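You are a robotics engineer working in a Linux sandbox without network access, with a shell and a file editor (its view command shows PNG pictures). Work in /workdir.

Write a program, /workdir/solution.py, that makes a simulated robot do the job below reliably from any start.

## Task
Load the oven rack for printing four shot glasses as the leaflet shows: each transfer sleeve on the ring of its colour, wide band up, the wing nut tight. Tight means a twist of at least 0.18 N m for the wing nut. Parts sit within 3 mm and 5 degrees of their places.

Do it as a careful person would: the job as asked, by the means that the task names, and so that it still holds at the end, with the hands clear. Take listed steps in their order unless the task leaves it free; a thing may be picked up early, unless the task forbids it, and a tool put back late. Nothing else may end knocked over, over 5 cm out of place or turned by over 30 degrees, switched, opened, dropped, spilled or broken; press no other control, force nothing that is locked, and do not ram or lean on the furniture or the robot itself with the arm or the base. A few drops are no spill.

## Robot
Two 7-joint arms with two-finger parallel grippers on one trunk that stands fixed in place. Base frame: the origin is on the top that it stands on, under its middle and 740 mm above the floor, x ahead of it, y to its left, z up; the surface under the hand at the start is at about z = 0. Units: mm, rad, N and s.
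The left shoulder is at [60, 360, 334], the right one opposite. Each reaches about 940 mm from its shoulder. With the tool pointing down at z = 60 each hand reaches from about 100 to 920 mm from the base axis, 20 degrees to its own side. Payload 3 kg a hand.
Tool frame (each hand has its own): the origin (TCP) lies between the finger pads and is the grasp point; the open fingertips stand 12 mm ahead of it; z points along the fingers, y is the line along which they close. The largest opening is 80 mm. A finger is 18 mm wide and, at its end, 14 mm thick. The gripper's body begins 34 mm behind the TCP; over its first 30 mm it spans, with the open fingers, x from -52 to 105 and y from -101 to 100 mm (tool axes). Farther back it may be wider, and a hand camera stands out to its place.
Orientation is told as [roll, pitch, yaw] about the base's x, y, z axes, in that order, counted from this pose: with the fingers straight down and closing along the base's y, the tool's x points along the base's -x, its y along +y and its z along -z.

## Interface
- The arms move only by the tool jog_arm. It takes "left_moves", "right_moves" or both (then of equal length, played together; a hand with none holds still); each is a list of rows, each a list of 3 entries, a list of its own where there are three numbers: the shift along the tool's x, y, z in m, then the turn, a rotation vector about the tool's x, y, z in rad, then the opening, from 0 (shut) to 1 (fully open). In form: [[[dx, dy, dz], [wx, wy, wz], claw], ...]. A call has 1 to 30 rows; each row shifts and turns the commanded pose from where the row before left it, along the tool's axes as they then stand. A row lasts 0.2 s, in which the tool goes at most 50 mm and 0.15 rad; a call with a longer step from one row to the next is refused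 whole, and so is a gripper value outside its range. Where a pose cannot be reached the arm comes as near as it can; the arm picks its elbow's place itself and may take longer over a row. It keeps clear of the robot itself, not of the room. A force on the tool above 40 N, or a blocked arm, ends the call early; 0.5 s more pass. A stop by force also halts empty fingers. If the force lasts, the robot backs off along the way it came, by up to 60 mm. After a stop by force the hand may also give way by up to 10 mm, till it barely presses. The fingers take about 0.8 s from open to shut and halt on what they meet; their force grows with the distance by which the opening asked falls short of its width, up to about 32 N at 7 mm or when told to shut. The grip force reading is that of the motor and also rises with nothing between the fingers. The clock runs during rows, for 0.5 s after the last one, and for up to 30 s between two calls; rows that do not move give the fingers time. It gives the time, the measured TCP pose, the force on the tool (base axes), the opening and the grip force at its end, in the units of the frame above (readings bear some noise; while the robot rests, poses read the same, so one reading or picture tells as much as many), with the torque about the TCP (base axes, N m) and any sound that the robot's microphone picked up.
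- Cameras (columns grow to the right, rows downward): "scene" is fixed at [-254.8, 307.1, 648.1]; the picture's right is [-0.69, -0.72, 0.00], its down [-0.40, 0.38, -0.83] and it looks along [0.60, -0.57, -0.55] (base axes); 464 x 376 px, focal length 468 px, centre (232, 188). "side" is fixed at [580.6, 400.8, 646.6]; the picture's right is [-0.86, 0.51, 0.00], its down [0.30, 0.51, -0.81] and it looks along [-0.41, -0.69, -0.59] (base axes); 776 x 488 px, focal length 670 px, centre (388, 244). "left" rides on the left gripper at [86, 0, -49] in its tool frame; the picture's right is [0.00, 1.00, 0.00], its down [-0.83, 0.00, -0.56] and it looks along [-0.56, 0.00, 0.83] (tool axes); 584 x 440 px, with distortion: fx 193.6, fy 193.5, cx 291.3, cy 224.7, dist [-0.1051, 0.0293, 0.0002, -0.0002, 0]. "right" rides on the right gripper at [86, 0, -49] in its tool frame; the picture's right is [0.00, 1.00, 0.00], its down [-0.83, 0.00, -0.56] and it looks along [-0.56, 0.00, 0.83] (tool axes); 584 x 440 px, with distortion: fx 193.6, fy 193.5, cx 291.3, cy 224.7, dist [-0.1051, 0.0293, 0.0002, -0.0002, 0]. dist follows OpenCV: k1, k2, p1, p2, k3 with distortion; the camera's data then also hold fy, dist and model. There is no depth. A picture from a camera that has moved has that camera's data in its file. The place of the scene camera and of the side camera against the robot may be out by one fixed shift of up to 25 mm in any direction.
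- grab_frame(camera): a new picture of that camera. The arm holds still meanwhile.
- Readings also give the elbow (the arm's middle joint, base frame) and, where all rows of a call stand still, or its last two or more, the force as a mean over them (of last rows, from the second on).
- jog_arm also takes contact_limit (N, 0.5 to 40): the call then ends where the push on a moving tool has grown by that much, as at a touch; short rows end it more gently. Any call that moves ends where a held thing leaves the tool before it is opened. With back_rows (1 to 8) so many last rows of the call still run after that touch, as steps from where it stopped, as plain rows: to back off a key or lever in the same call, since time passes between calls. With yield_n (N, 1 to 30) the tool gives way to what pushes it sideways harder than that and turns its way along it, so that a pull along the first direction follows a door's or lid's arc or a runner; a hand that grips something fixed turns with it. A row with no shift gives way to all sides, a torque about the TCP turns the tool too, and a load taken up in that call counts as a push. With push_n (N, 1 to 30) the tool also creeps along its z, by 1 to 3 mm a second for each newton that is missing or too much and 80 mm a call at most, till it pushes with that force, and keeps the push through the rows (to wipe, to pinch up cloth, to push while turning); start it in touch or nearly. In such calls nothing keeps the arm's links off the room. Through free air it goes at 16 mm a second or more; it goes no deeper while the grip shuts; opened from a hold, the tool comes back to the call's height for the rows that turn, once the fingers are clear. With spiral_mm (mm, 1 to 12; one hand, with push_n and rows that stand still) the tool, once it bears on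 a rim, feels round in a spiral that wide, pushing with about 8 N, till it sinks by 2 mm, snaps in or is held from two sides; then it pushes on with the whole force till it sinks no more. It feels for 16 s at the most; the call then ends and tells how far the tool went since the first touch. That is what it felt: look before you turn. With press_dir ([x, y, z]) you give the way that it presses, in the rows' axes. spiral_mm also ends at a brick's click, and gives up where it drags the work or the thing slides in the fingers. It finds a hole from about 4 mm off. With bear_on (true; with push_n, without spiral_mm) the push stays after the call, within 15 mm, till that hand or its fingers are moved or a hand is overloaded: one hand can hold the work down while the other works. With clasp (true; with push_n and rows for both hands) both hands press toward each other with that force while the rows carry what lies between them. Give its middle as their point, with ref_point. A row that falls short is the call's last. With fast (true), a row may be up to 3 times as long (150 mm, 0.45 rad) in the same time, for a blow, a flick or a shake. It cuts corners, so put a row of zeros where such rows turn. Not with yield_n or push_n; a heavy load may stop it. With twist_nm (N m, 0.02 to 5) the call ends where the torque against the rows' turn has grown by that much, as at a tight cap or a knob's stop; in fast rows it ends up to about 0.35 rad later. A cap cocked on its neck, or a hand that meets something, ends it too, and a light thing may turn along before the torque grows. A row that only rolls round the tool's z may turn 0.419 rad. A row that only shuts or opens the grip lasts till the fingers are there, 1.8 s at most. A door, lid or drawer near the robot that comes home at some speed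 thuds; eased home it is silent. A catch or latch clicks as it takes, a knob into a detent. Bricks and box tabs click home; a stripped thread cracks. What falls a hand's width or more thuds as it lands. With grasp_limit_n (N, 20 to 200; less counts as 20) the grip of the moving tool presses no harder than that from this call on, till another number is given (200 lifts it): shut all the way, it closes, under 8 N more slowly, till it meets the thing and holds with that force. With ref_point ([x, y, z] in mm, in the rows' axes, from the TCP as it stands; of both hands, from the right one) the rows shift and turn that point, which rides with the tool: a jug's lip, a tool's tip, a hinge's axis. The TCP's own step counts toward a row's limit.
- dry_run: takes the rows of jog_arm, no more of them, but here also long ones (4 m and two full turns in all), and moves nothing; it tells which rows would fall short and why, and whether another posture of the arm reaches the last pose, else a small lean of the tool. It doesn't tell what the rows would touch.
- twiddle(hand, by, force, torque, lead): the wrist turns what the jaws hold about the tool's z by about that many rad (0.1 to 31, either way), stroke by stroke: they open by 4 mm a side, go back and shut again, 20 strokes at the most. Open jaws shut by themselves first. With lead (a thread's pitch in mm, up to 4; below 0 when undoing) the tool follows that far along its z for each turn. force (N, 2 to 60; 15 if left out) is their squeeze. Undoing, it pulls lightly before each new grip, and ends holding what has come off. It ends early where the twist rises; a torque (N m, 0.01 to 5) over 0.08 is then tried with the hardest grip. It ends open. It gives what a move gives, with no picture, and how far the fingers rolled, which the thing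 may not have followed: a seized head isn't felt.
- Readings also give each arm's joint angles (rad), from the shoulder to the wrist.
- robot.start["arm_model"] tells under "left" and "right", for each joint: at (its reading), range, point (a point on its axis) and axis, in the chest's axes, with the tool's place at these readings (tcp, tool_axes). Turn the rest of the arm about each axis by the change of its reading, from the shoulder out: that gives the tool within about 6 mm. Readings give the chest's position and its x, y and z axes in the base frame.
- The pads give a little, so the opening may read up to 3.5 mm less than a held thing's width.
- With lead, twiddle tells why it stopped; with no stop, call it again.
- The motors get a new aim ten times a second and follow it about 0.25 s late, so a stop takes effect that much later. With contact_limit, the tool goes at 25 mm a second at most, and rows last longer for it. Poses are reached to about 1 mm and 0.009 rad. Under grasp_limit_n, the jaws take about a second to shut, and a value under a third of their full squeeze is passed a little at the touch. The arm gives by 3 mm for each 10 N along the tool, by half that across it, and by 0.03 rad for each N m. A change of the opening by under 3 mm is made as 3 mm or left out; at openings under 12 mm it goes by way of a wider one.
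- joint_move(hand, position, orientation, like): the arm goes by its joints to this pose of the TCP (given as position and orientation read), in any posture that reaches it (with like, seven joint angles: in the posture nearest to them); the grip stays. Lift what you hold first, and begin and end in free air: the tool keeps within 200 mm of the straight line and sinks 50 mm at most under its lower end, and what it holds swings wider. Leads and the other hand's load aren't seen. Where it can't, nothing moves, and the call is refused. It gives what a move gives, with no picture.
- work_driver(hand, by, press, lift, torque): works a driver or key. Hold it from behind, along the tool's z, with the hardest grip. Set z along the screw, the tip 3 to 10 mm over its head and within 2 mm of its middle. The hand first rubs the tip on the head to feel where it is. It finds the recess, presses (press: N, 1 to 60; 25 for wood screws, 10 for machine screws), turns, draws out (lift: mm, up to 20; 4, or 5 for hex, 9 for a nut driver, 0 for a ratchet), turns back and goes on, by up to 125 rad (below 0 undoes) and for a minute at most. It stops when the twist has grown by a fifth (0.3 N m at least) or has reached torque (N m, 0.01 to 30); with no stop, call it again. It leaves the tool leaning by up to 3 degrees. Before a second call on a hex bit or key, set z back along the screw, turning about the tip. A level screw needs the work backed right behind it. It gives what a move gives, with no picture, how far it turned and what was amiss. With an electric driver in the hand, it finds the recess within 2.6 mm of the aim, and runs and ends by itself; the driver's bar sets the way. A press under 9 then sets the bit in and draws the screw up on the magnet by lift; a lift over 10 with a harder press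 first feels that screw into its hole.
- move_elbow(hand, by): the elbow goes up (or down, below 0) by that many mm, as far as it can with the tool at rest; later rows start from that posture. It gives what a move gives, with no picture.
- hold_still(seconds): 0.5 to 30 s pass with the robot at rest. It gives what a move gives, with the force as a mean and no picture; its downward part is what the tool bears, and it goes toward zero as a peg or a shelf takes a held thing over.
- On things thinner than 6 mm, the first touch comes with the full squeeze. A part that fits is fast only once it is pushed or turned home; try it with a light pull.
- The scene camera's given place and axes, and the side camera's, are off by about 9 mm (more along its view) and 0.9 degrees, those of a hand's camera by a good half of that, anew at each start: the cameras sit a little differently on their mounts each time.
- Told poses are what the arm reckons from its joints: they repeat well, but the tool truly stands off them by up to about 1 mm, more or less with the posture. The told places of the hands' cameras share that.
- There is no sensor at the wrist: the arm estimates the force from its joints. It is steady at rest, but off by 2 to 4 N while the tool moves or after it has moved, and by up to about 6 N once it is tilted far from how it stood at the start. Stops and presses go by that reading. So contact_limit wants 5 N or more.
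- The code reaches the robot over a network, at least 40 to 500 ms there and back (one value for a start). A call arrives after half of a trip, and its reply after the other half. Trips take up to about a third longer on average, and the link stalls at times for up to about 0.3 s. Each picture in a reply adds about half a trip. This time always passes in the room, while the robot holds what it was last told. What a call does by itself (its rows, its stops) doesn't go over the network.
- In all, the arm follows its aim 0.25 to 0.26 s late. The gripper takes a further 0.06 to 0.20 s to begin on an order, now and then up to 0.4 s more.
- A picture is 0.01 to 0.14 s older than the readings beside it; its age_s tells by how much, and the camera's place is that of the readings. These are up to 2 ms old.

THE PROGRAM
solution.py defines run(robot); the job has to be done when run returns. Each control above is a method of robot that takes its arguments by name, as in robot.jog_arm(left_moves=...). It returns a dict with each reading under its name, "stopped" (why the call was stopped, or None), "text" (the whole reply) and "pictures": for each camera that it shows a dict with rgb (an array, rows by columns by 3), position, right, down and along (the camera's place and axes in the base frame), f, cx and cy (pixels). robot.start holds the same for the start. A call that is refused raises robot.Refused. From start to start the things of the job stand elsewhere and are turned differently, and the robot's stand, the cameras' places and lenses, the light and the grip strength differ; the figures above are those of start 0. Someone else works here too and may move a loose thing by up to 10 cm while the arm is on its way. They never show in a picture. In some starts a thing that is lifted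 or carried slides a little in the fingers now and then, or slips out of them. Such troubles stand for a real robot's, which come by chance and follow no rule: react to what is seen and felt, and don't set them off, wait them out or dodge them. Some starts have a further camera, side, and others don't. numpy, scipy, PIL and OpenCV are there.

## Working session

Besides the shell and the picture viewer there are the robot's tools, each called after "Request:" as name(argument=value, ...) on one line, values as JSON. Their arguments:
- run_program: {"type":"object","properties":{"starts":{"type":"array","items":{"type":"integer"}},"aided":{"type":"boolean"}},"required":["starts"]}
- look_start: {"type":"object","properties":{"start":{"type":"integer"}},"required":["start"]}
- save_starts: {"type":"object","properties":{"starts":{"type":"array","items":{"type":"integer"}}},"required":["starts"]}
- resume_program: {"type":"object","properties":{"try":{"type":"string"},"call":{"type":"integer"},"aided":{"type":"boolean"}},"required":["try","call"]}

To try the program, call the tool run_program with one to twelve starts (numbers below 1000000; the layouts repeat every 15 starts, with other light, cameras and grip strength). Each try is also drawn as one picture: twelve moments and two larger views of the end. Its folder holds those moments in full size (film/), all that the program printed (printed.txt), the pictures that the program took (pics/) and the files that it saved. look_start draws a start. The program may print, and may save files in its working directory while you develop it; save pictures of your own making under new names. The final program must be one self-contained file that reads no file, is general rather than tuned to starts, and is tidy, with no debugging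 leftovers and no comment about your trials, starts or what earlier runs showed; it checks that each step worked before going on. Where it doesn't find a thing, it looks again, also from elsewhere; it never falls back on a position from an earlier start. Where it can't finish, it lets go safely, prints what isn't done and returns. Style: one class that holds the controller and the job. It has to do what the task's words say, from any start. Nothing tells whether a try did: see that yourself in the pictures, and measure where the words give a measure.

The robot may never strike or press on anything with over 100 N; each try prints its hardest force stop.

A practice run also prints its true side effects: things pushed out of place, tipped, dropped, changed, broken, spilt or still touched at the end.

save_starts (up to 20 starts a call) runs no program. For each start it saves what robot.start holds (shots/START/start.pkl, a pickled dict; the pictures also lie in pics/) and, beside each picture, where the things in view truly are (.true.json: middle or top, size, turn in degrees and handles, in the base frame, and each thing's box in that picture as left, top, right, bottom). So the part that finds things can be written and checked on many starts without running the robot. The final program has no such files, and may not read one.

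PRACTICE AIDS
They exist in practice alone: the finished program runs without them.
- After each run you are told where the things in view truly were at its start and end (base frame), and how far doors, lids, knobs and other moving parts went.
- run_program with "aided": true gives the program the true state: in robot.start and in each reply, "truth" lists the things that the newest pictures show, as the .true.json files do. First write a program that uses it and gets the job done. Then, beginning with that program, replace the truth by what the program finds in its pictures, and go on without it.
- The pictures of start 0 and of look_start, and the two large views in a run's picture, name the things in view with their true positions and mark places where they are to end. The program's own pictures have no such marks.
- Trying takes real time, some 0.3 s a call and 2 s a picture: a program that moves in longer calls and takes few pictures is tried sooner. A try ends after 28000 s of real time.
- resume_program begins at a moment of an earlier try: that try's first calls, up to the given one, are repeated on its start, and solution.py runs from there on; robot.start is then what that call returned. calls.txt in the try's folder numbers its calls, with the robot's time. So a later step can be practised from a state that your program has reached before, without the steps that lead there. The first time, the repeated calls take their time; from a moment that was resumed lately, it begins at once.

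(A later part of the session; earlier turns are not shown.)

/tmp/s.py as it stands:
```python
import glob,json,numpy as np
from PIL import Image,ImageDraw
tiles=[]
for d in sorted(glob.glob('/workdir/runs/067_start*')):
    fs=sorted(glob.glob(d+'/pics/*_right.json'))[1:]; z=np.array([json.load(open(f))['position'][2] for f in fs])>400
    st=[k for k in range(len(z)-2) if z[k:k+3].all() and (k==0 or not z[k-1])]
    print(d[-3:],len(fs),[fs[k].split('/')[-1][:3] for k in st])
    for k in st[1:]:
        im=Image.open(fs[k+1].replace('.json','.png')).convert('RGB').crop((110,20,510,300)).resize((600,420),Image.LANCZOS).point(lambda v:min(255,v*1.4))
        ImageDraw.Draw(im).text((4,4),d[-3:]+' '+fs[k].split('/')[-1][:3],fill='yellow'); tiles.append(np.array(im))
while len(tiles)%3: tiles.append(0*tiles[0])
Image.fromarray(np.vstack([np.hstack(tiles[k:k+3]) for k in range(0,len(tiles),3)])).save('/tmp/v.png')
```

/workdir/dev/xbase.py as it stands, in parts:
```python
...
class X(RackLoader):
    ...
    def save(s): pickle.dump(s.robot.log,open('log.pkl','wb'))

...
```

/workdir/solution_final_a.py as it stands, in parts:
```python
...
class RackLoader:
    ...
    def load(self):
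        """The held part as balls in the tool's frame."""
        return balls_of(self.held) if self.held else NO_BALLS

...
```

View /tmp/v.png

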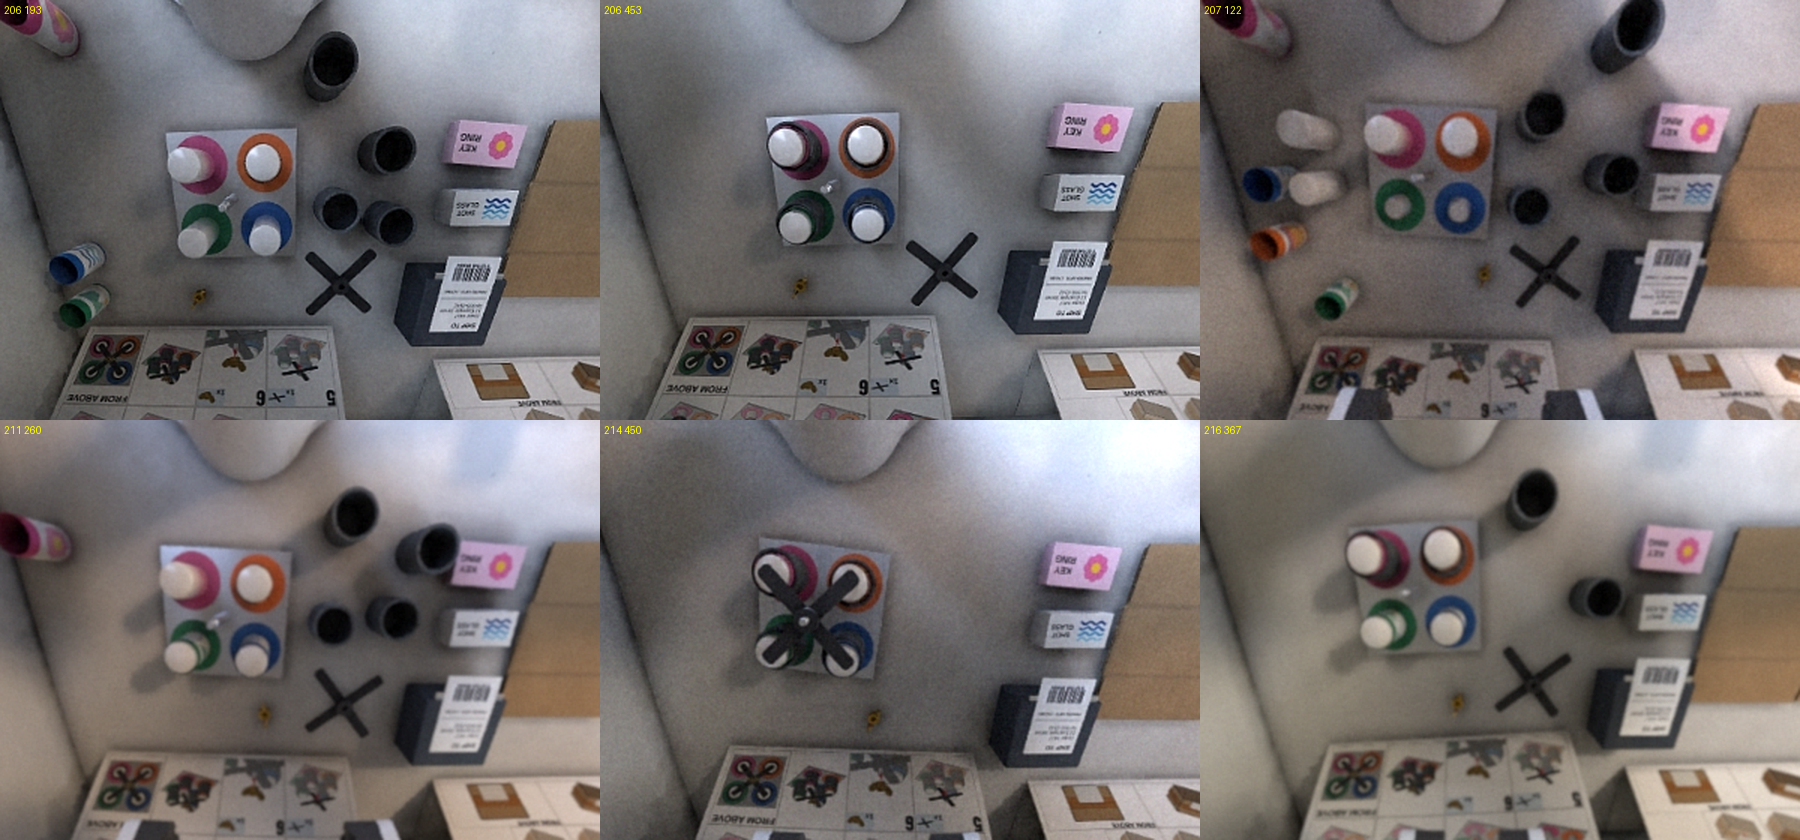

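```bash
cd /workdir; cat > /tmp/s2.py <<'E'
import glob,json,numpy as np
from PIL import Image,ImageDraw
rows=[]
for s,n in ((206,193),(206,453),(207,122),(211,260),(214,450),(216,367)):
    fs=sorted(glob.glob('/workdir/runs/067_start%d/pics/*_right.png'%s)); fs=[f for f in fs if int(f.split('/')[-1][:3])<n][-4:]; row=[]
    for f in fs:
        im=Image.open(f).convert('RGB').crop((92,110,492,400)).point(lambda v:min(255,v*1.4))
        ImageDraw.Draw(im).text((4,4),'%d %s %s'%(s,f.split('/')[-1][:3],np.round(json.load(open(f.replace('png','json')))['position'])),fill='yellow'); row.append(np.array(im))
    rows.append(np.hstack(row))
Image.fromarray(np.vstack(rows)).save('/tmp/v.png')
E
python /tmp/s2.py
```

```text
(no output)
```

View /tmp/v.png

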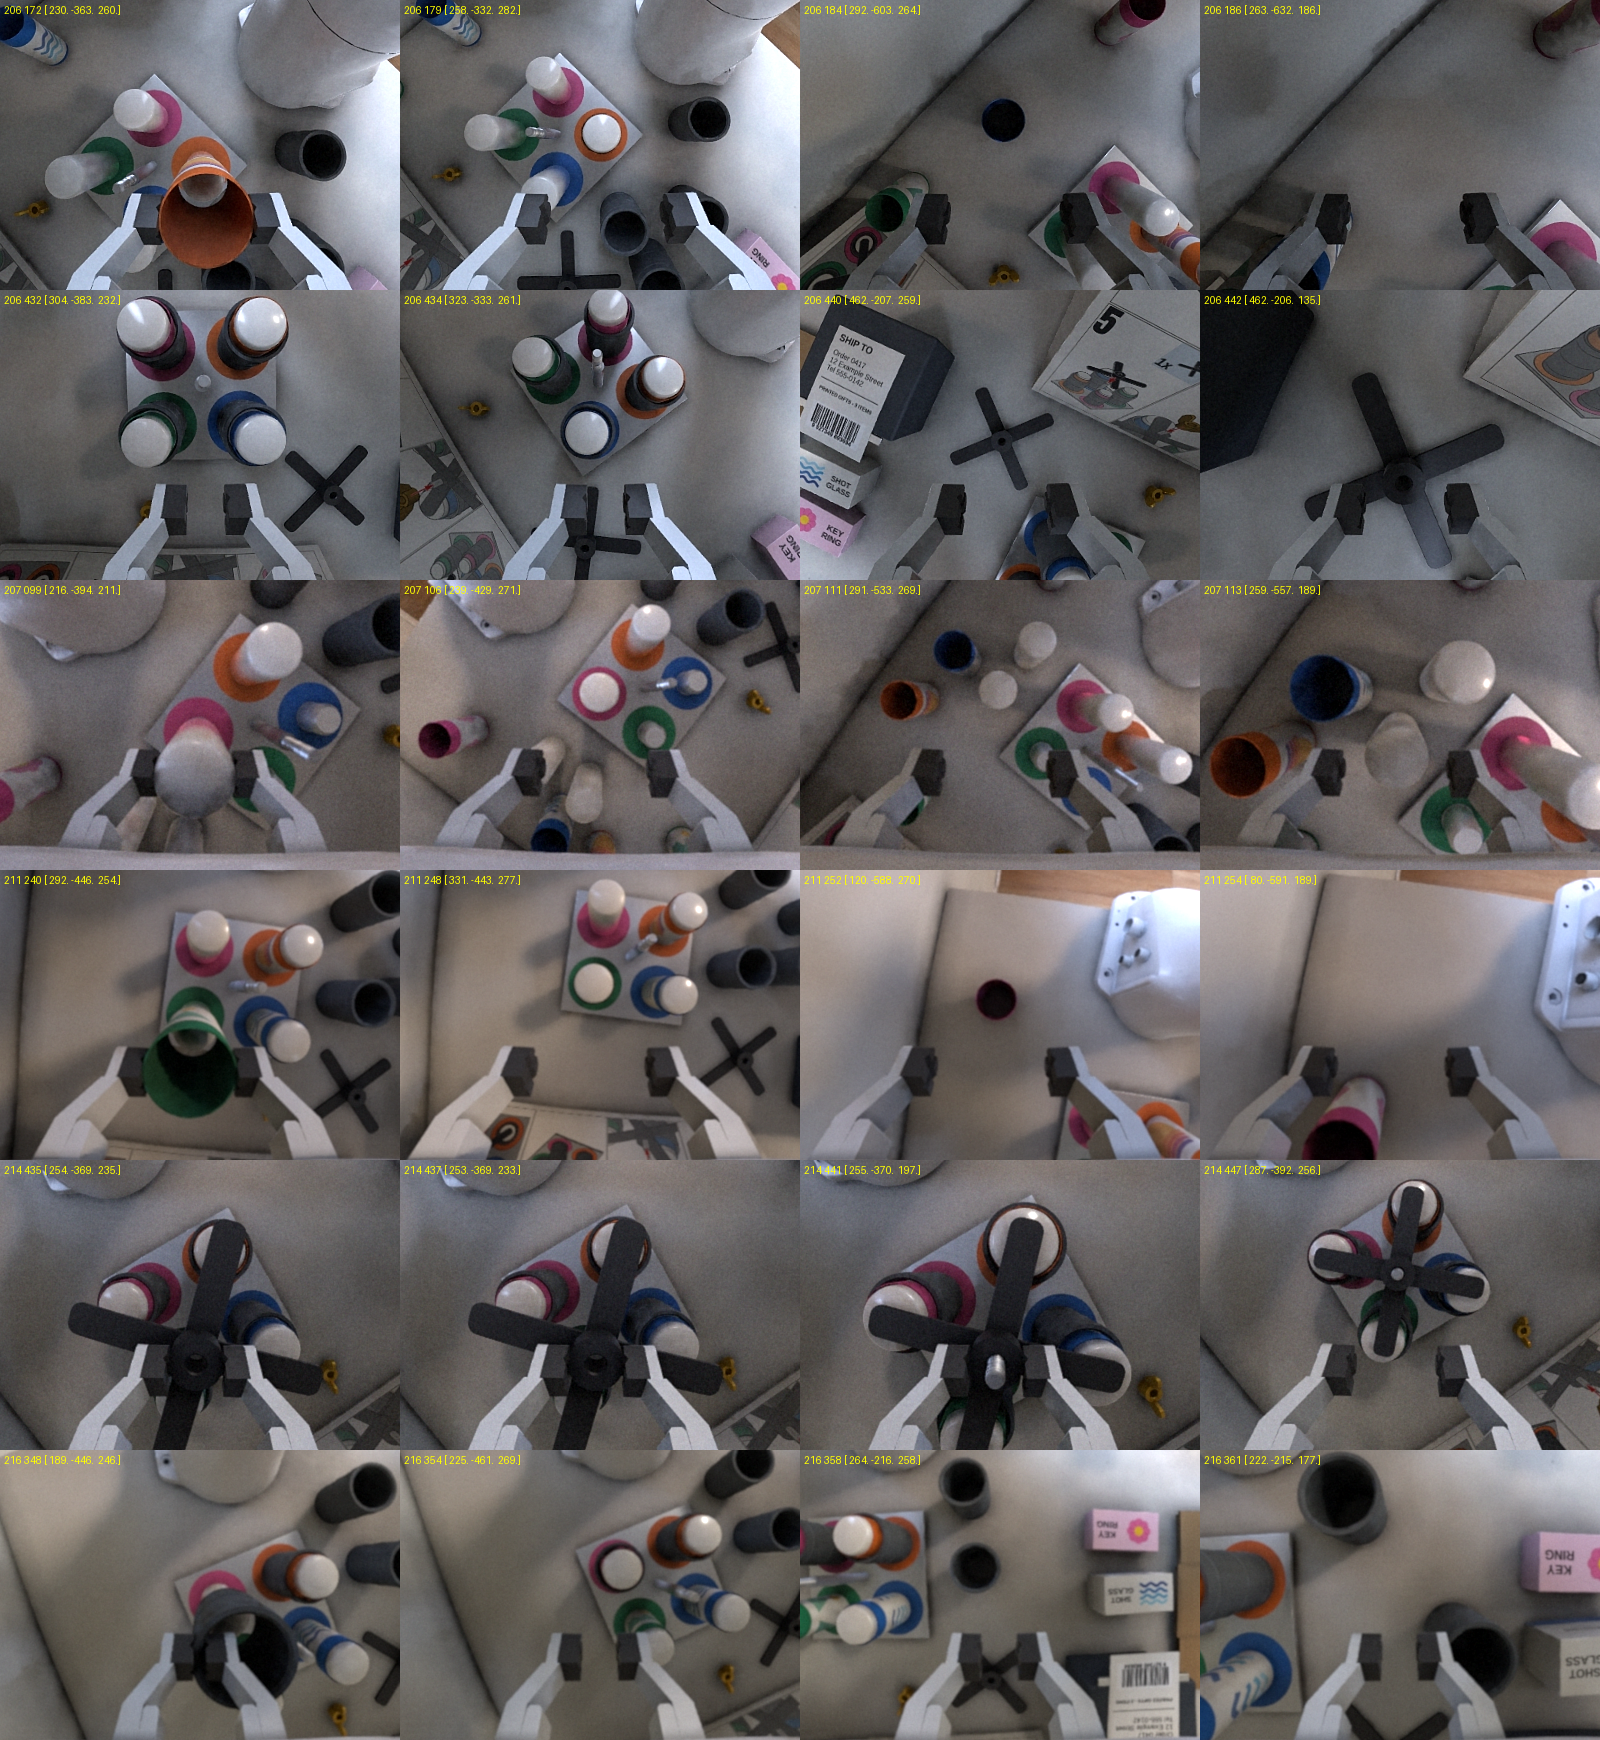

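Request:
run_program(starts=[218,219,220,221,222,223,224,225,226,227,228,229])

```text
start 218: the program ran to its end; ended at 817 s after 575 calls; force stops 0; side effects: none; picture: runs/068_start218/film.png
truly, at the start (base frame, mm): oven rack middle [238.0, -386.0, 59.0], turned -93.0 degrees; white shot glass middle [198.0, -528.0, 40.0], turned -104.0 degrees; sunrise transfer sleeve middle [295.0, -527.0, 37.0], turned -104.0 degrees; silicone wrap middle [226.0, -246.0, 32.0], turned -90.0 degrees; white shot glass middle [395.0, -438.0, 40.0], turned -116.0 degrees; flower transfer sleeve middle [134.0, -516.0, 37.0], turned -87.0 degrees; silicone wrap middle [157.0, -185.0, 32.0], turned -89.0 degrees; white shot glass middle [475.0, -437.0, 40.0], turned -97.0 degrees; mountain transfer sleeve middle [501.0, -580.0, 37.0], turned -60.0 degrees; silicone wrap middle [306.0, -248.0, 32.0], turned -88.0 degrees; white shot glass middle [421.0, -504.0, 40.0], turned -109.0 degrees; wave transfer sleeve middle [330.0, -629.0, 37.0], turned -44.0 degrees; silicone wrap middle [259.0, -149.0, 32.0], turned -111.0 degrees; hold-down cross middle [437.0, -218.0, 8.0], turned -89.0 degrees; wing nut middle [412.0, -336.0, 11.0], turned -12.0 degrees; shipping label middle [412.0, -65.0, 75.0], turned -90.0 degrees
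truly, at the end (base frame, mm): oven rack middle [274.0, -370.0, 59.0], turned -93.0 degrees; white shot glass middle [314.0, -415.0, 48.0], turned -129.0 degrees; sunrise transfer sleeve middle [232.0, -325.0, 45.0], turned -59.0 degrees; silicone wrap middle [318.0, -328.0, 40.0], turned -128.0 degrees; white shot glass middle [318.0, -329.0, 48.0], turned -96.0 degrees; flower transfer sleeve middle [229.0, -411.0, 45.0], turned -111.0 degrees; silicone wrap middle [315.0, -414.0, 40.0], turned -143.0 degrees; white shot glass middle [232.0, -325.0, 48.0], turned 166.0 degrees; mountain transfer sleeve middle [314.0, -414.0, 45.0], turned 129.0 degrees; silicone wrap middle [229.0, -411.0, 40.0], turned -113.0 degrees; white shot glass middle [229.0, -410.0, 48.0], turned -141.0 degrees; wave transfer sleeve middle [318.0, -329.0, 45.0], turned -105.0 degrees; silicone wrap middle [232.0, -325.0, 40.0], turned 180.0 degrees; hold-down cross middle [273.0, -370.0, 96.0], turned -3.0 degrees; wing nut middle [274.0, -370.0, 115.0], turned -43.0 degrees
The rack is loaded and the wing nut is tight.

start 219: the program ran to its end; ended at 879 s after 571 calls; force stops 0; side effects: none; picture: runs/068_start219/film.png
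truly, at the start (base frame, mm): oven rack middle [247.0, -384.0, 59.0], turned -92.0 degrees; white shot glass middle [227.0, -507.0, 40.0], turned -86.0 degrees; sunrise transfer sleeve middle [362.0, -554.0, 37.0], turned -94.0 degrees; silicone wrap middle [226.0, -247.0, 32.0], turned -96.0 degrees; white shot glass middle [299.0, -519.0, 40.0], turned -87.0 degrees; flower transfer sleeve middle [182.0, -594.0, 37.0], turned -54.0 degrees; silicone wrap middle [222.0, -173.0, 32.0], turned -90.0 degrees; white shot glass middle [404.0, -435.0, 40.0], turned -102.0 degrees; mountain transfer sleeve middle [407.0, -626.0, 37.0], turned -72.0 degrees; silicone wrap middle [302.0, -238.0, 32.0], turned -92.0 degrees; white shot glass middle [429.0, -518.0, 40.0], turned -113.0 degrees; wave transfer sleeve middle [265.0, -606.0, 37.0], turned -48.0 degrees; silicone wrap middle [311.0, -141.0, 32.0], turned -87.0 degrees; hold-down cross middle [413.0, -201.0, 8.0], turned -87.0 degrees; wing nut middle [377.0, -328.0, 11.0], turned -32.0 degrees; shipping label middle [412.0, -65.0, 75.0], turned -90.0 degrees
truly, at the end (base frame, mm): oven rack middle [264.0, -368.0, 59.0], turned -91.0 degrees; white shot glass middle [306.0, -411.0, 48.0], turned -117.0 degrees; sunrise transfer sleeve middle [220.0, -324.0, 45.0], turned -45.0 degrees; silicone wrap middle [305.0, -411.0, 40.0], turned -116.0 degrees; white shot glass middle [307.0, -326.0, 48.0], turned -132.0 degrees; flower transfer sleeve middle [220.0, -412.0, 45.0], turned -162.0 degrees; silicone wrap middle [306.0, -326.0, 40.0], turned -149.0 degrees; white shot glass middle [220.0, -411.0, 48.0], turned 144.0 degrees; mountain transfer sleeve middle [305.0, -411.0, 45.0], turned -158.0 degrees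; silicone wrap middle [221.0, -411.0, 40.0], turned -116.0 degrees; white shot glass middle [221.0, -325.0, 48.0], turned -136.0 degrees; wave transfer sleeve middle [307.0, -327.0, 45.0], turned -63.0 degrees; silicone wrap middle [220.0, -325.0, 40.0], turned 120.0 degrees; hold-down cross middle [263.0, -368.0, 96.0], turned -1.0 degrees; wing nut middle [264.0, -368.0, 115.0], turned -79.0 degrees
The rack is loaded and the wing nut is tight.

start 220: the program ran to its end; ended at 1043 s after 603 calls; force stops 0; side effects: none; picture: runs/068_start220/film.png
truly, at the start (base frame, mm): oven rack middle [257.0, -394.0, 59.0], turned -92.0 degrees; white shot glass middle [206.0, -523.0, 40.0], turned -79.0 degrees; sunrise transfer sleeve middle [365.0, -625.0, 37.0], turned -85.0 degrees; silicone wrap middle [221.0, -237.0, 32.0], turned -89.0 degrees; white shot glass middle [291.0, -518.0, 40.0], turned -91.0 degrees; silicone wrap middle [134.0, -159.0, 32.0], turned -119.0 degrees; white shot glass middle [419.0, -455.0, 40.0], turned -86.0 degrees; mountain transfer sleeve middle [454.0, -584.0, 37.0], turned -35.0 degrees; silicone wrap middle [291.0, -247.0, 32.0], turned -89.0 degrees; white shot glass middle [431.0, -514.0, 40.0], turned -92.0 degrees; wave transfer sleeve middle [278.0, -574.0, 37.0], turned -2.0 degrees; silicone wrap middle [306.0, -158.0, 32.0], turned -79.0 degrees; hold-down cross middle [429.0, -227.0, 8.0], turned -93.0 degrees; wing nut middle [468.0, -380.0, 11.0], turned -31.0 degrees; leaflet middle [626.0, -352.0, 139.0], turned -86.0 degrees; shipping label middle [412.0, -65.0, 75.0], turned -90.0 degrees
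truly, at the end (base frame, mm): oven rack middle [311.0, -378.0, 59.0], turned -93.0 degrees; white shot glass middle [351.0, -422.0, 48.0], turned -126.0 degrees; sunrise transfer sleeve middle [270.0, -333.0, 45.0], turned -88.0 degrees; silicone wrap middle [351.0, -422.0, 40.0], turned -106.0 degrees; white shot glass middle [355.0, -337.0, 48.0], turned -157.0 degrees; flower transfer sleeve middle [265.0, -419.0, 45.0], turned 131.0 degrees; silicone wrap middle [355.0, -337.0, 40.0], turned 146.0 degrees; white shot glass middle [266.0, -418.0, 48.0], turned 166.0 degrees; mountain transfer sleeve middle [351.0, -423.0, 45.0], turned -87.0 degrees; silicone wrap middle [265.0, -419.0, 40.0], turned -155.0 degrees; white shot glass middle [270.0, -333.0, 48.0], turned -5.0 degrees; wave transfer sleeve middle [355.0, -336.0, 45.0], turned -13.0 degrees; silicone wrap middle [270.0, -332.0, 40.0], turned -156.0 degrees; hold-down cross middle [310.0, -379.0, 96.0], turned 87.0 degrees; wing nut middle [311.0, -378.0, 115.0], turned 142.0 degrees
The rack is loaded and the wing nut is tight.

start 221: the program ran to its end; ended at 759 s after 536 calls; force stops 0; side effects: none; picture: runs/068_start221/film.png
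truly, at the start (base frame, mm): oven rack middle [293.0, -384.0, 59.0], turned -89.0 degrees; white shot glass middle [130.0, -490.0, 40.0], turned -101.0 degrees; sunrise transfer sleeve middle [366.0, -599.0, 37.0], turned -89.0 degrees; silicone wrap middle [150.0, -267.0, 32.0], turned -106.0 degrees; white shot glass middle [248.0, -513.0, 40.0], turned -80.0 degrees; flower transfer sleeve middle [100.0, -583.0, 37.0], turned -84.0 degrees; silicone wrap middle [234.0, -191.0, 32.0], turned -78.0 degrees; white shot glass middle [341.0, -525.0, 40.0], turned -89.0 degrees; mountain transfer sleeve middle [443.0, -622.0, 37.0], turned -67.0 degrees; silicone wrap middle [305.0, -248.0, 32.0], turned -90.0 degrees; white shot glass middle [430.0, -510.0, 40.0], turned -112.0 degrees; wave transfer sleeve middle [291.0, -603.0, 37.0], turned -37.0 degrees; silicone wrap middle [322.0, -174.0, 32.0], turned -85.0 degrees; hold-down cross middle [424.0, -225.0, 8.0], turned -87.0 degrees; wing nut middle [443.0, -449.0, 11.0], turned -36.0 degrees; leaflet middle [585.0, -441.0, 139.0], turned -90.0 degrees
truly, at the end (base frame, mm): oven rack middle [293.0, -383.0, 59.0], turned -89.0 degrees; white shot glass middle [337.0, -426.0, 48.0], turned -113.0 degrees; sunrise transfer sleeve middle [250.0, -341.0, 45.0], turned -119.0 degrees; silicone wrap middle [336.0, -426.0, 40.0], turned -118.0 degrees; white shot glass middle [335.0, -340.0, 48.0], turned -78.0 degrees; flower transfer sleeve middle [251.0, -427.0, 45.0], turned -131.0 degrees; silicone wrap middle [336.0, -341.0, 40.0], turned -100.0 degrees; white shot glass middle [250.0, -427.0, 48.0], turned -164.0 degrees; mountain transfer sleeve middle [336.0, -426.0, 45.0], turned 162.0 degrees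; silicone wrap middle [252.0, -426.0, 40.0], turned -156.0 degrees; white shot glass middle [249.0, -342.0, 48.0], turned -171.0 degrees; wave transfer sleeve middle [336.0, -340.0, 45.0], turned -28.0 degrees; silicone wrap middle [250.0, -340.0, 40.0], turned -169.0 degrees; hold-down cross middle [294.0, -384.0, 96.0], turned 91.0 degrees; wing nut middle [293.0, -383.0, 115.0], turned 119.0 degrees
The rack is loaded and the wing nut is tight.

start 222: the program ran to its end; ended at 869 s after 545 calls; force stops 0; side effects: none; picture: runs/068_start222/film.png
truly, at the start (base frame, mm): oven rack middle [259.0, -403.0, 59.0], turned -93.0 degrees; white shot glass middle [229.0, -533.0, 40.0], turned -92.0 degrees; sunrise transfer sleeve middle [364.0, -609.0, 37.0], turned -84.0 degrees; silicone wrap middle [218.0, -250.0, 32.0], turned -88.0 degrees; white shot glass middle [292.0, -534.0, 40.0], turned -89.0 degrees; silicone wrap middle [134.0, -160.0, 32.0], turned -78.0 degrees; white shot glass middle [443.0, -446.0, 40.0], turned -108.0 degrees; mountain transfer sleeve middle [457.0, -539.0, 37.0], turned -23.0 degrees; silicone wrap middle [321.0, -257.0, 32.0], turned -96.0 degrees; white shot glass middle [367.0, -528.0, 40.0], turned -90.0 degrees; wave transfer sleeve middle [288.0, -595.0, 37.0], turned 6.0 degrees; silicone wrap middle [280.0, -151.0, 32.0], turned -72.0 degrees; hold-down cross middle [429.0, -213.0, 8.0], turned -80.0 degrees; wing nut middle [429.0, -312.0, 11.0], turned -17.0 degrees; leaflet middle [637.0, -403.0, 139.0], turned -90.0 degrees; shipping label middle [412.0, -65.0, 75.0], turned -90.0 degrees
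truly, at the end (base frame, mm): oven rack middle [301.0, -390.0, 59.0], turned -93.0 degrees; white shot glass middle [341.0, -435.0, 48.0], turned -125.0 degrees; sunrise transfer sleeve middle [260.0, -344.0, 45.0], turned -102.0 degrees; silicone wrap middle [341.0, -433.0, 40.0], turned -106.0 degrees; white shot glass middle [346.0, -349.0, 48.0], turned -174.0 degrees; flower transfer sleeve middle [255.0, -430.0, 45.0], turned -138.0 degrees; silicone wrap middle [346.0, -351.0, 40.0], turned -163.0 degrees; white shot glass middle [260.0, -345.0, 48.0], turned -133.0 degrees; mountain transfer sleeve middle [341.0, -434.0, 45.0], turned -70.0 degrees; silicone wrap middle [255.0, -429.0, 40.0], turned -154.0 degrees; white shot glass middle [256.0, -431.0, 48.0], turned -168.0 degrees; wave transfer sleeve middle [346.0, -350.0, 45.0], turned 23.0 degrees; silicone wrap middle [260.0, -344.0, 40.0], turned -148.0 degrees; hold-down cross middle [300.0, -389.0, 96.0], turned -93.0 degrees; wing nut middle [301.0, -390.0, 115.0], turned -20.0 degrees
The rack is loaded and the wing nut is tight.

start 223: the program ran to its end; ended at 801 s after 538 calls; force stops 0; side effects: none; picture: runs/068_start223/film.png
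truly, at the start (base frame, mm): oven rack middle [269.0, -391.0, 59.0], turned -89.0 degrees; white shot glass middle [229.0, -532.0, 40.0], turned -96.0 degrees; sunrise transfer sleeve middle [362.0, -598.0, 37.0], turned -90.0 degrees; silicone wrap middle [219.0, -258.0, 32.0], turned -92.0 degrees; white shot glass middle [290.0, -526.0, 40.0], turned -90.0 degrees; flower transfer sleeve middle [91.0, -480.0, 37.0], turned -92.0 degrees; silicone wrap middle [161.0, -162.0, 32.0], turned -93.0 degrees; white shot glass middle [439.0, -470.0, 40.0], turned -85.0 degrees; mountain transfer sleeve middle [443.0, -629.0, 37.0], turned -59.0 degrees; silicone wrap middle [298.0, -252.0, 32.0], turned -96.0 degrees; white shot glass middle [420.0, -526.0, 40.0], turned -92.0 degrees; wave transfer sleeve middle [259.0, -604.0, 37.0], turned -54.0 degrees; silicone wrap middle [293.0, -146.0, 32.0], turned -86.0 degrees; hold-down cross middle [419.0, -216.0, 8.0], turned -94.0 degrees; wing nut middle [427.0, -393.0, 11.0], turned 2.0 degrees; shipping label middle [412.0, -65.0, 75.0], turned -90.0 degrees
truly, at the end (base frame, mm): oven rack middle [281.0, -385.0, 59.0], turned -91.0 degrees; white shot glass middle [323.0, -428.0, 48.0], turned -128.0 degrees; sunrise transfer sleeve middle [239.0, -341.0, 45.0], turned -105.0 degrees; silicone wrap middle [323.0, -428.0, 40.0], turned -99.0 degrees; white shot glass middle [325.0, -343.0, 48.0], turned -106.0 degrees; flower transfer sleeve middle [237.0, -427.0, 45.0], turned -123.0 degrees; silicone wrap middle [325.0, -344.0, 40.0], turned -135.0 degrees; white shot glass middle [237.0, -428.0, 48.0], turned 131.0 degrees; mountain transfer sleeve middle [323.0, -429.0, 45.0], turned -172.0 degrees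; silicone wrap middle [236.0, -428.0, 40.0], turned -143.0 degrees; white shot glass middle [239.0, -342.0, 48.0], turned 108.0 degrees; wave transfer sleeve middle [325.0, -343.0, 45.0], turned -56.0 degrees; silicone wrap middle [239.0, -341.0, 40.0], turned -176.0 degrees; hold-down cross middle [281.0, -385.0, 96.0], turned -1.0 degrees; wing nut middle [281.0, -385.0, 115.0], turned -104.0 degrees
The rack is loaded and the wing nut is tight.

start 224: the program ran to its end; ended at 809 s after 597 calls; force stops 0; side effects: none; picture: runs/068_start224/film.png
truly, at the start (base frame, mm): oven rack middle [255.0, -380.0, 59.0], turned -87.0 degrees; white shot glass middle [161.0, -513.0, 40.0], turned -75.0 degrees; sunrise transfer sleeve middle [366.0, -614.0, 37.0], turned -85.0 degrees; silicone wrap middle [223.0, -245.0, 32.0], turned -91.0 degrees; white shot glass middle [280.0, -516.0, 40.0], turned -86.0 degrees; flower transfer sleeve middle [162.0, -581.0, 37.0], turned -53.0 degrees; silicone wrap middle [200.0, -149.0, 32.0], turned -107.0 degrees; white shot glass middle [358.0, -534.0, 40.0], turned -93.0 degrees; mountain transfer sleeve middle [434.0, -626.0, 37.0], turned -46.0 degrees; silicone wrap middle [305.0, -245.0, 32.0], turned -92.0 degrees; white shot glass middle [446.0, -501.0, 40.0], turned -55.0 degrees; wave transfer sleeve middle [247.0, -594.0, 37.0], turned -63.0 degrees; silicone wrap middle [303.0, -154.0, 32.0], turned -86.0 degrees; hold-down cross middle [419.0, -244.0, 8.0], turned -92.0 degrees; wing nut middle [420.0, -429.0, 11.0], turned -5.0 degrees; shipping label middle [412.0, -65.0, 75.0], turned -90.0 degrees
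truly, at the end (base frame, mm): oven rack middle [287.0, -390.0, 59.0], turned -86.0 degrees; white shot glass middle [333.0, -431.0, 48.0], turned -78.0 degrees; sunrise transfer sleeve middle [241.0, -349.0, 45.0], turned -76.0 degrees; silicone wrap middle [332.0, -429.0, 40.0], turned -109.0 degrees; white shot glass middle [327.0, -345.0, 48.0], turned -90.0 degrees; flower transfer sleeve middle [246.0, -435.0, 45.0], turned -112.0 degrees; silicone wrap middle [328.0, -344.0, 40.0], turned -165.0 degrees; white shot glass middle [247.0, -435.0, 48.0], turned -150.0 degrees; mountain transfer sleeve middle [333.0, -430.0, 45.0], turned -96.0 degrees; silicone wrap middle [246.0, -435.0, 40.0], turned -137.0 degrees; white shot glass middle [241.0, -349.0, 48.0], turned -75.0 degrees; wave transfer sleeve middle [328.0, -344.0, 45.0], turned -92.0 degrees; silicone wrap middle [241.0, -349.0, 40.0], turned 83.0 degrees; hold-down cross middle [287.0, -390.0, 96.0], turned 3.0 degrees; wing nut middle [287.0, -390.0, 115.0], turned -9.0 degrees
The rack is loaded and the wing nut is tight.

start 225: the program ran to its end; ended at 922 s after 633 calls; force stops 0; side effects: none; picture: runs/068_start225/film.png
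truly, at the start (base frame, mm): oven rack middle [234.0, -286.0, 59.0], turned -90.0 degrees; white shot glass middle [179.0, -428.0, 40.0], turned -70.0 degrees; sunrise transfer sleeve middle [370.0, -455.0, 37.0], turned -89.0 degrees; silicone wrap middle [223.0, -147.0, 32.0], turned -76.0 degrees; white shot glass middle [292.0, -414.0, 40.0], turned -76.0 degrees; flower transfer sleeve middle [160.0, -494.0, 37.0], turned -84.0 degrees; silicone wrap middle [106.0, -93.0, 32.0], turned -85.0 degrees; white shot glass middle [446.0, -367.0, 40.0], turned -96.0 degrees; mountain transfer sleeve middle [464.0, -524.0, 37.0], turned -86.0 degrees; silicone wrap middle [299.0, -148.0, 32.0], turned -80.0 degrees; white shot glass middle [371.0, -392.0, 40.0], turned -81.0 degrees; wave transfer sleeve middle [302.0, -522.0, 37.0], turned -15.0 degrees; silicone wrap middle [275.0, -54.0, 32.0], turned -96.0 degrees; hold-down cross middle [456.0, -108.0, 8.0], turned -102.0 degrees; wing nut middle [369.0, -242.0, 11.0], turned -18.0 degrees; leaflet middle [635.0, -269.0, 139.0], turned -88.0 degrees
truly, at the end (base frame, mm): oven rack middle [255.0, -265.0, 59.0], turned -90.0 degrees; white shot glass middle [299.0, -223.0, 48.0], turned 12.0 degrees; sunrise transfer sleeve middle [212.0, -221.0, 45.0], turned -81.0 degrees; silicone wrap middle [298.0, -223.0, 40.0], turned -100.0 degrees; white shot glass middle [297.0, -308.0, 48.0], turned -61.0 degrees; flower transfer sleeve middle [213.0, -308.0, 45.0], turned -138.0 degrees; silicone wrap middle [298.0, -307.0, 40.0], turned -1.0 degrees; white shot glass middle [212.0, -307.0, 48.0], turned 129.0 degrees; mountain transfer sleeve middle [298.0, -307.0, 45.0], turned -139.0 degrees; silicone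 wrap middle [211.0, -221.0, 40.0], turned -95.0 degrees; white shot glass middle [212.0, -222.0, 48.0], turned -66.0 degrees; wave transfer sleeve middle [298.0, -223.0, 45.0], turned 4.0 degrees; silicone wrap middle [213.0, -308.0, 40.0], turned -74.0 degrees; hold-down cross middle [255.0, -266.0, 96.0], turned 0.0 degrees; wing nut middle [255.0, -265.0, 115.0], turned -57.0 degrees
The rack is loaded and the wing nut is tight.

start 226: the program ran to its end; ended at 817 s after 588 calls; force stops 0; side effects: none; picture: runs/068_start226/film.png
truly, at the start (base frame, mm): oven rack middle [291.0, -398.0, 59.0], turned -94.0 degrees; white shot glass middle [159.0, -516.0, 40.0], turned -101.0 degrees; sunrise transfer sleeve middle [362.0, -618.0, 37.0], turned -89.0 degrees; silicone wrap middle [179.0, -243.0, 32.0], turned -71.0 degrees; white shot glass middle [236.0, -532.0, 40.0], turned -91.0 degrees; silicone wrap middle [209.0, -144.0, 32.0], turned -96.0 degrees; white shot glass middle [436.0, -427.0, 40.0], turned -63.0 degrees; mountain transfer sleeve middle [437.0, -595.0, 37.0], turned -39.0 degrees; silicone wrap middle [299.0, -257.0, 32.0], turned -101.0 degrees; white shot glass middle [454.0, -502.0, 40.0], turned -60.0 degrees; wave transfer sleeve middle [303.0, -536.0, 37.0], turned -28.0 degrees; silicone wrap middle [289.0, -176.0, 32.0], turned -61.0 degrees; hold-down cross middle [426.0, -220.0, 8.0], turned -96.0 degrees; wing nut middle [439.0, -345.0, 11.0], turned 4.0 degrees; shipping label middle [412.0, -65.0, 75.0], turned -90.0 degrees; label feeder middle [438.0, -65.0, 38.0], turned -90.0 degrees
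truly, at the end (base frame, mm): oven rack middle [292.0, -395.0, 59.0], turned -93.0 degrees; white shot glass middle [332.0, -440.0, 48.0], turned -112.0 degrees; sunrise transfer sleeve middle [253.0, -350.0, 45.0], turned -105.0 degrees; silicone wrap middle [332.0, -439.0, 40.0], turned -101.0 degrees; white shot glass middle [338.0, -355.0, 48.0], turned -94.0 degrees; flower transfer sleeve middle [248.0, -436.0, 45.0], turned 169.0 degrees; silicone wrap middle [248.0, -437.0, 40.0], turned -130.0 degrees; white shot glass middle [247.0, -436.0, 48.0], turned 150.0 degrees; mountain transfer sleeve middle [332.0, -440.0, 45.0], turned 161.0 degrees; silicone wrap middle [338.0, -355.0, 40.0], turned -75.0 degrees; white shot glass middle [252.0, -350.0, 48.0], turned -160.0 degrees; wave transfer sleeve middle [338.0, -355.0, 45.0], turned 6.0 degrees; silicone wrap middle [252.0, -350.0, 40.0], turned -150.0 degrees; hold-down cross middle [292.0, -395.0, 96.0], turned -3.0 degrees; wing nut middle [292.0, -396.0, 115.0], turned 134.0 degrees
The rack is loaded and the wing nut is tight.

start 227: the program ran to its end; ended at 916 s after 597 calls; force stops 0; side effects: none; picture: runs/068_start227/film.png
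truly, at the start (base frame, mm): oven rack middle [239.0, -287.0, 59.0], turned -90.0 degrees; white shot glass middle [177.0, -419.0, 40.0], turned -105.0 degrees; sunrise transfer sleeve middle [303.0, -422.0, 37.0], turned -103.0 degrees; silicone wrap middle [237.0, -137.0, 32.0], turned -86.0 degrees; white shot glass middle [381.0, -329.0, 40.0], turned -99.0 degrees; flower transfer sleeve middle [218.0, -494.0, 37.0], turned -66.0 degrees; silicone wrap middle [101.0, -93.0, 32.0], turned -77.0 degrees; white shot glass middle [460.0, -367.0, 40.0], turned -110.0 degrees; mountain transfer sleeve middle [429.0, -486.0, 37.0], turned -58.0 degrees; silicone wrap middle [314.0, -138.0, 32.0], turned -77.0 degrees; white shot glass middle [371.0, -405.0, 40.0], turned -124.0 degrees; wave transfer sleeve middle [315.0, -494.0, 37.0], turned -20.0 degrees; silicone wrap middle [235.0, -46.0, 32.0], turned -90.0 degrees; hold-down cross middle [431.0, -116.0, 8.0], turned -93.0 degrees; wing nut middle [445.0, -304.0, 11.0], turned -2.0 degrees; shipping label middle [412.0, 35.0, 75.0], turned -90.0 degrees
truly, at the end (base frame, mm): oven rack middle [273.0, -265.0, 59.0], turned -93.0 degrees; white shot glass middle [319.0, -225.0, 48.0], turned -10.0 degrees; sunrise transfer sleeve middle [231.0, -220.0, 45.0], turned -90.0 degrees; silicone wrap middle [314.0, -309.0, 40.0], turned -126.0 degrees; white shot glass middle [232.0, -220.0, 48.0], turned -4.0 degrees; flower transfer sleeve middle [228.0, -306.0, 45.0], turned -135.0 degrees; silicone wrap middle [318.0, -224.0, 40.0], turned 28.0 degrees; white shot glass middle [228.0, -306.0, 48.0], turned 76.0 degrees; mountain transfer sleeve middle [314.0, -310.0, 45.0], turned -136.0 degrees; silicone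 wrap middle [232.0, -219.0, 40.0], turned -95.0 degrees; white shot glass middle [314.0, -311.0, 48.0], turned -149.0 degrees; wave transfer sleeve middle [318.0, -224.0, 45.0], turned -46.0 degrees; silicone wrap middle [228.0, -305.0, 40.0], turned -150.0 degrees; hold-down cross middle [274.0, -266.0, 96.0], turned -3.0 degrees; wing nut middle [273.0, -265.0, 115.0], turned 141.0 degrees
truly, parts that move: brown carton right bottom flap turns from 90 (shut) to 0 (open) degrees: -0 at the start, -0 to -0 on the way, -0 at the end
The rack is loaded and the wing nut is tight.

start 228: the program ran to its end; ended at 789 s after 570 calls; force stops 0; side effects: none; picture: runs/068_start228/film.png
truly, at the start (base frame, mm): oven rack middle [261.0, -397.0, 59.0], turned -90.0 degrees; sunrise transfer sleeve middle [359.0, -591.0, 37.0], turned -79.0 degrees; silicone wrap middle [229.0, -237.0, 32.0], turned -90.0 degrees; white shot glass middle [383.0, -430.0, 40.0], turned -91.0 degrees; flower transfer sleeve middle [209.0, -601.0, 37.0], turned -93.0 degrees; silicone wrap middle [117.0, -171.0, 32.0], turned -60.0 degrees; white shot glass middle [466.0, -409.0, 40.0], turned -71.0 degrees; mountain transfer sleeve middle [452.0, -551.0, 37.0], turned -60.0 degrees; silicone wrap middle [317.0, -263.0, 32.0], turned -82.0 degrees; white shot glass middle [450.0, -477.0, 40.0], turned -73.0 degrees; wave transfer sleeve middle [277.0, -615.0, 37.0], turned -49.0 degrees; silicone wrap middle [287.0, -151.0, 32.0], turned -73.0 degrees; hold-down cross middle [435.0, -229.0, 8.0], turned -83.0 degrees; wing nut middle [451.0, -331.0, 11.0], turned -10.0 degrees; leaflet middle [658.0, 175.0, 139.0], turned -90.0 degrees; leaflet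 middle [604.0, -344.0, 139.0], turned -88.0 degrees
truly, at the end (base frame, mm): oven rack middle [268.0, -435.0, 59.0], turned -92.0 degrees; white shot glass middle [309.0, -481.0, 48.0], turned -121.0 degrees; sunrise transfer sleeve middle [226.0, -391.0, 45.0], turned -128.0 degrees; silicone wrap middle [314.0, -394.0, 40.0], turned -145.0 degrees; white shot glass middle [312.0, -394.0, 48.0], turned -87.0 degrees; flower transfer sleeve middle [222.0, -477.0, 45.0], turned -178.0 degrees; silicone wrap middle [308.0, -481.0, 40.0], turned -134.0 degrees; white shot glass middle [227.0, -391.0, 48.0], turned 173.0 degrees; mountain transfer sleeve middle [308.0, -481.0, 45.0], turned 106.0 degrees; silicone wrap middle [223.0, -477.0, 40.0], turned -113.0 degrees; white shot glass middle [223.0, -476.0, 48.0], turned 136.0 degrees; wave transfer sleeve middle [313.0, -394.0, 45.0], turned -144.0 degrees; silicone wrap middle [226.0, -392.0, 40.0], turned -86.0 degrees; hold-down cross middle [268.0, -435.0, 96.0], turned -2.0 degrees; wing nut middle [268.0, -435.0, 122.0], turned 171.0 degrees
truly, parts that move: brown carton back bottom flap turns from 90 (shut) to 0 (open) degrees: 0 at the start, 0 to 0 on the way, 0 at the end; brown carton right bottom flap turns from 90 (shut) to 0 (open) degrees: -0 at the start, -0 to -0 on the way, -0 at the end; brown carton back top flap turns from 90 (shut) to 0 (open) degrees: 0 at the start, 0 to 0 on the way, 0 at the end
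Stopped: the hand has no room to turn the wing nut. Not done: tightening it.

start 229: the program ran to its end; ended at 844 s after 621 calls; force stops 0; side effects: none; picture: runs/068_start229/film.png
truly, at the start (base frame, mm): oven rack middle [269.0, -400.0, 59.0], turned -92.0 degrees; sunrise transfer sleeve middle [359.0, -607.0, 37.0], turned -94.0 degrees; silicone wrap middle [179.0, -263.0, 32.0], turned -100.0 degrees; white shot glass middle [286.0, -529.0, 40.0], turned -88.0 degrees; flower transfer sleeve middle [182.0, -627.0, 37.0], turned -102.0 degrees; silicone wrap middle [157.0, -143.0, 32.0], turned -91.0 degrees; white shot glass middle [407.0, -419.0, 40.0], turned -115.0 degrees; mountain transfer sleeve middle [449.0, -632.0, 37.0], turned -52.0 degrees; silicone wrap middle [277.0, -240.0, 32.0], turned -84.0 degrees; white shot glass middle [423.0, -515.0, 40.0], turned -64.0 degrees; wave transfer sleeve middle [347.0, -530.0, 37.0], turned -15.0 degrees; silicone wrap middle [268.0, -149.0, 32.0], turned -83.0 degrees; hold-down cross middle [422.0, -206.0, 8.0], turned -87.0 degrees; wing nut middle [446.0, -321.0, 11.0], turned -28.0 degrees; leaflet middle [658.0, 175.0, 139.0], turned -90.0 degrees; shipping label middle [412.0, -65.0, 75.0], turned -90.0 degrees
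truly, at the end (base frame, mm): oven rack middle [286.0, -397.0, 59.0], turned -93.0 degrees; white shot glass middle [327.0, -441.0, 48.0], turned -46.0 degrees; sunrise transfer sleeve middle [244.0, -351.0, 45.0], turned -111.0 degrees; silicone wrap middle [327.0, -440.0, 40.0], turned -140.0 degrees; white shot glass middle [331.0, -355.0, 48.0], turned -78.0 degrees; flower transfer sleeve middle [241.0, -438.0, 45.0], turned 145.0 degrees; silicone wrap middle [330.0, -357.0, 40.0], turned -139.0 degrees; white shot glass middle [241.0, -437.0, 48.0], turned 145.0 degrees; mountain transfer sleeve middle [327.0, -441.0, 45.0], turned 159.0 degrees; silicone wrap middle [241.0, -438.0, 40.0], turned -166.0 degrees; white shot glass middle [244.0, -352.0, 48.0], turned -157.0 degrees; wave transfer sleeve middle [330.0, -356.0, 45.0], turned -3.0 degrees; silicone wrap middle [245.0, -350.0, 40.0], turned 164.0 degrees; hold-down cross middle [285.0, -396.0, 96.0], turned -2.0 degrees; wing nut middle [286.0, -397.0, 115.0], turned 92.0 degrees
The rack is loaded and the wing nut is tight.
```

```bash
cd /workdir; sed -i 's/067_start\*/068_start*/' /tmp/s.py; python /tmp/s.py; tail -25 runs/068_start228/calls.txt | tr '\n' ';'; ls runs/068_start228/pics | tail -8 | tr '\n' ' '
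```

```text
218 136 ['007', '419']
219 138 ['007', '178']
220 139 ['007', '033']
221 117 ['007']
222 137 ['007', '032']
223 126 ['007']
224 143 ['007', '264']
225 150 ['007', '244']
226 140 ['007', '243']
227 138 ['007', '065']
228 153 ['007', '032', '187']
229 143 ['007', '119']
534 755.0 s jog_arm;535 756.6 s jog_arm;536 757.9 s jog_arm;537 759.3 s jog_arm;538 761.4 s jog_arm;539 761.6 s grab_frame;540 764.1 s joint_move;541 766.1 s joint_move;542 768.1 s joint_move;543 770.6 s joint_move;544 772.7 s joint_move;545 772.9 s grab_frame;546 774.2 s jog_arm;547 774.4 s grab_frame;548 776.2 s jog_arm;549 777.4 s jog_arm;550 778.5 s jog_arm;551 779.3 s jog_arm;552 780.6 s jog_arm;553 780.7 s grab_frame;554 782.7 s joint_move;555 785.2 s joint_move;556 787.1 s joint_move;557 788.1 s jog_arm;558 789.0 s joint_move;594_right.json 594_right.png 600_right.json 600_right.png 602_right.json 602_right.png 609_right.json 609_right.png 
```

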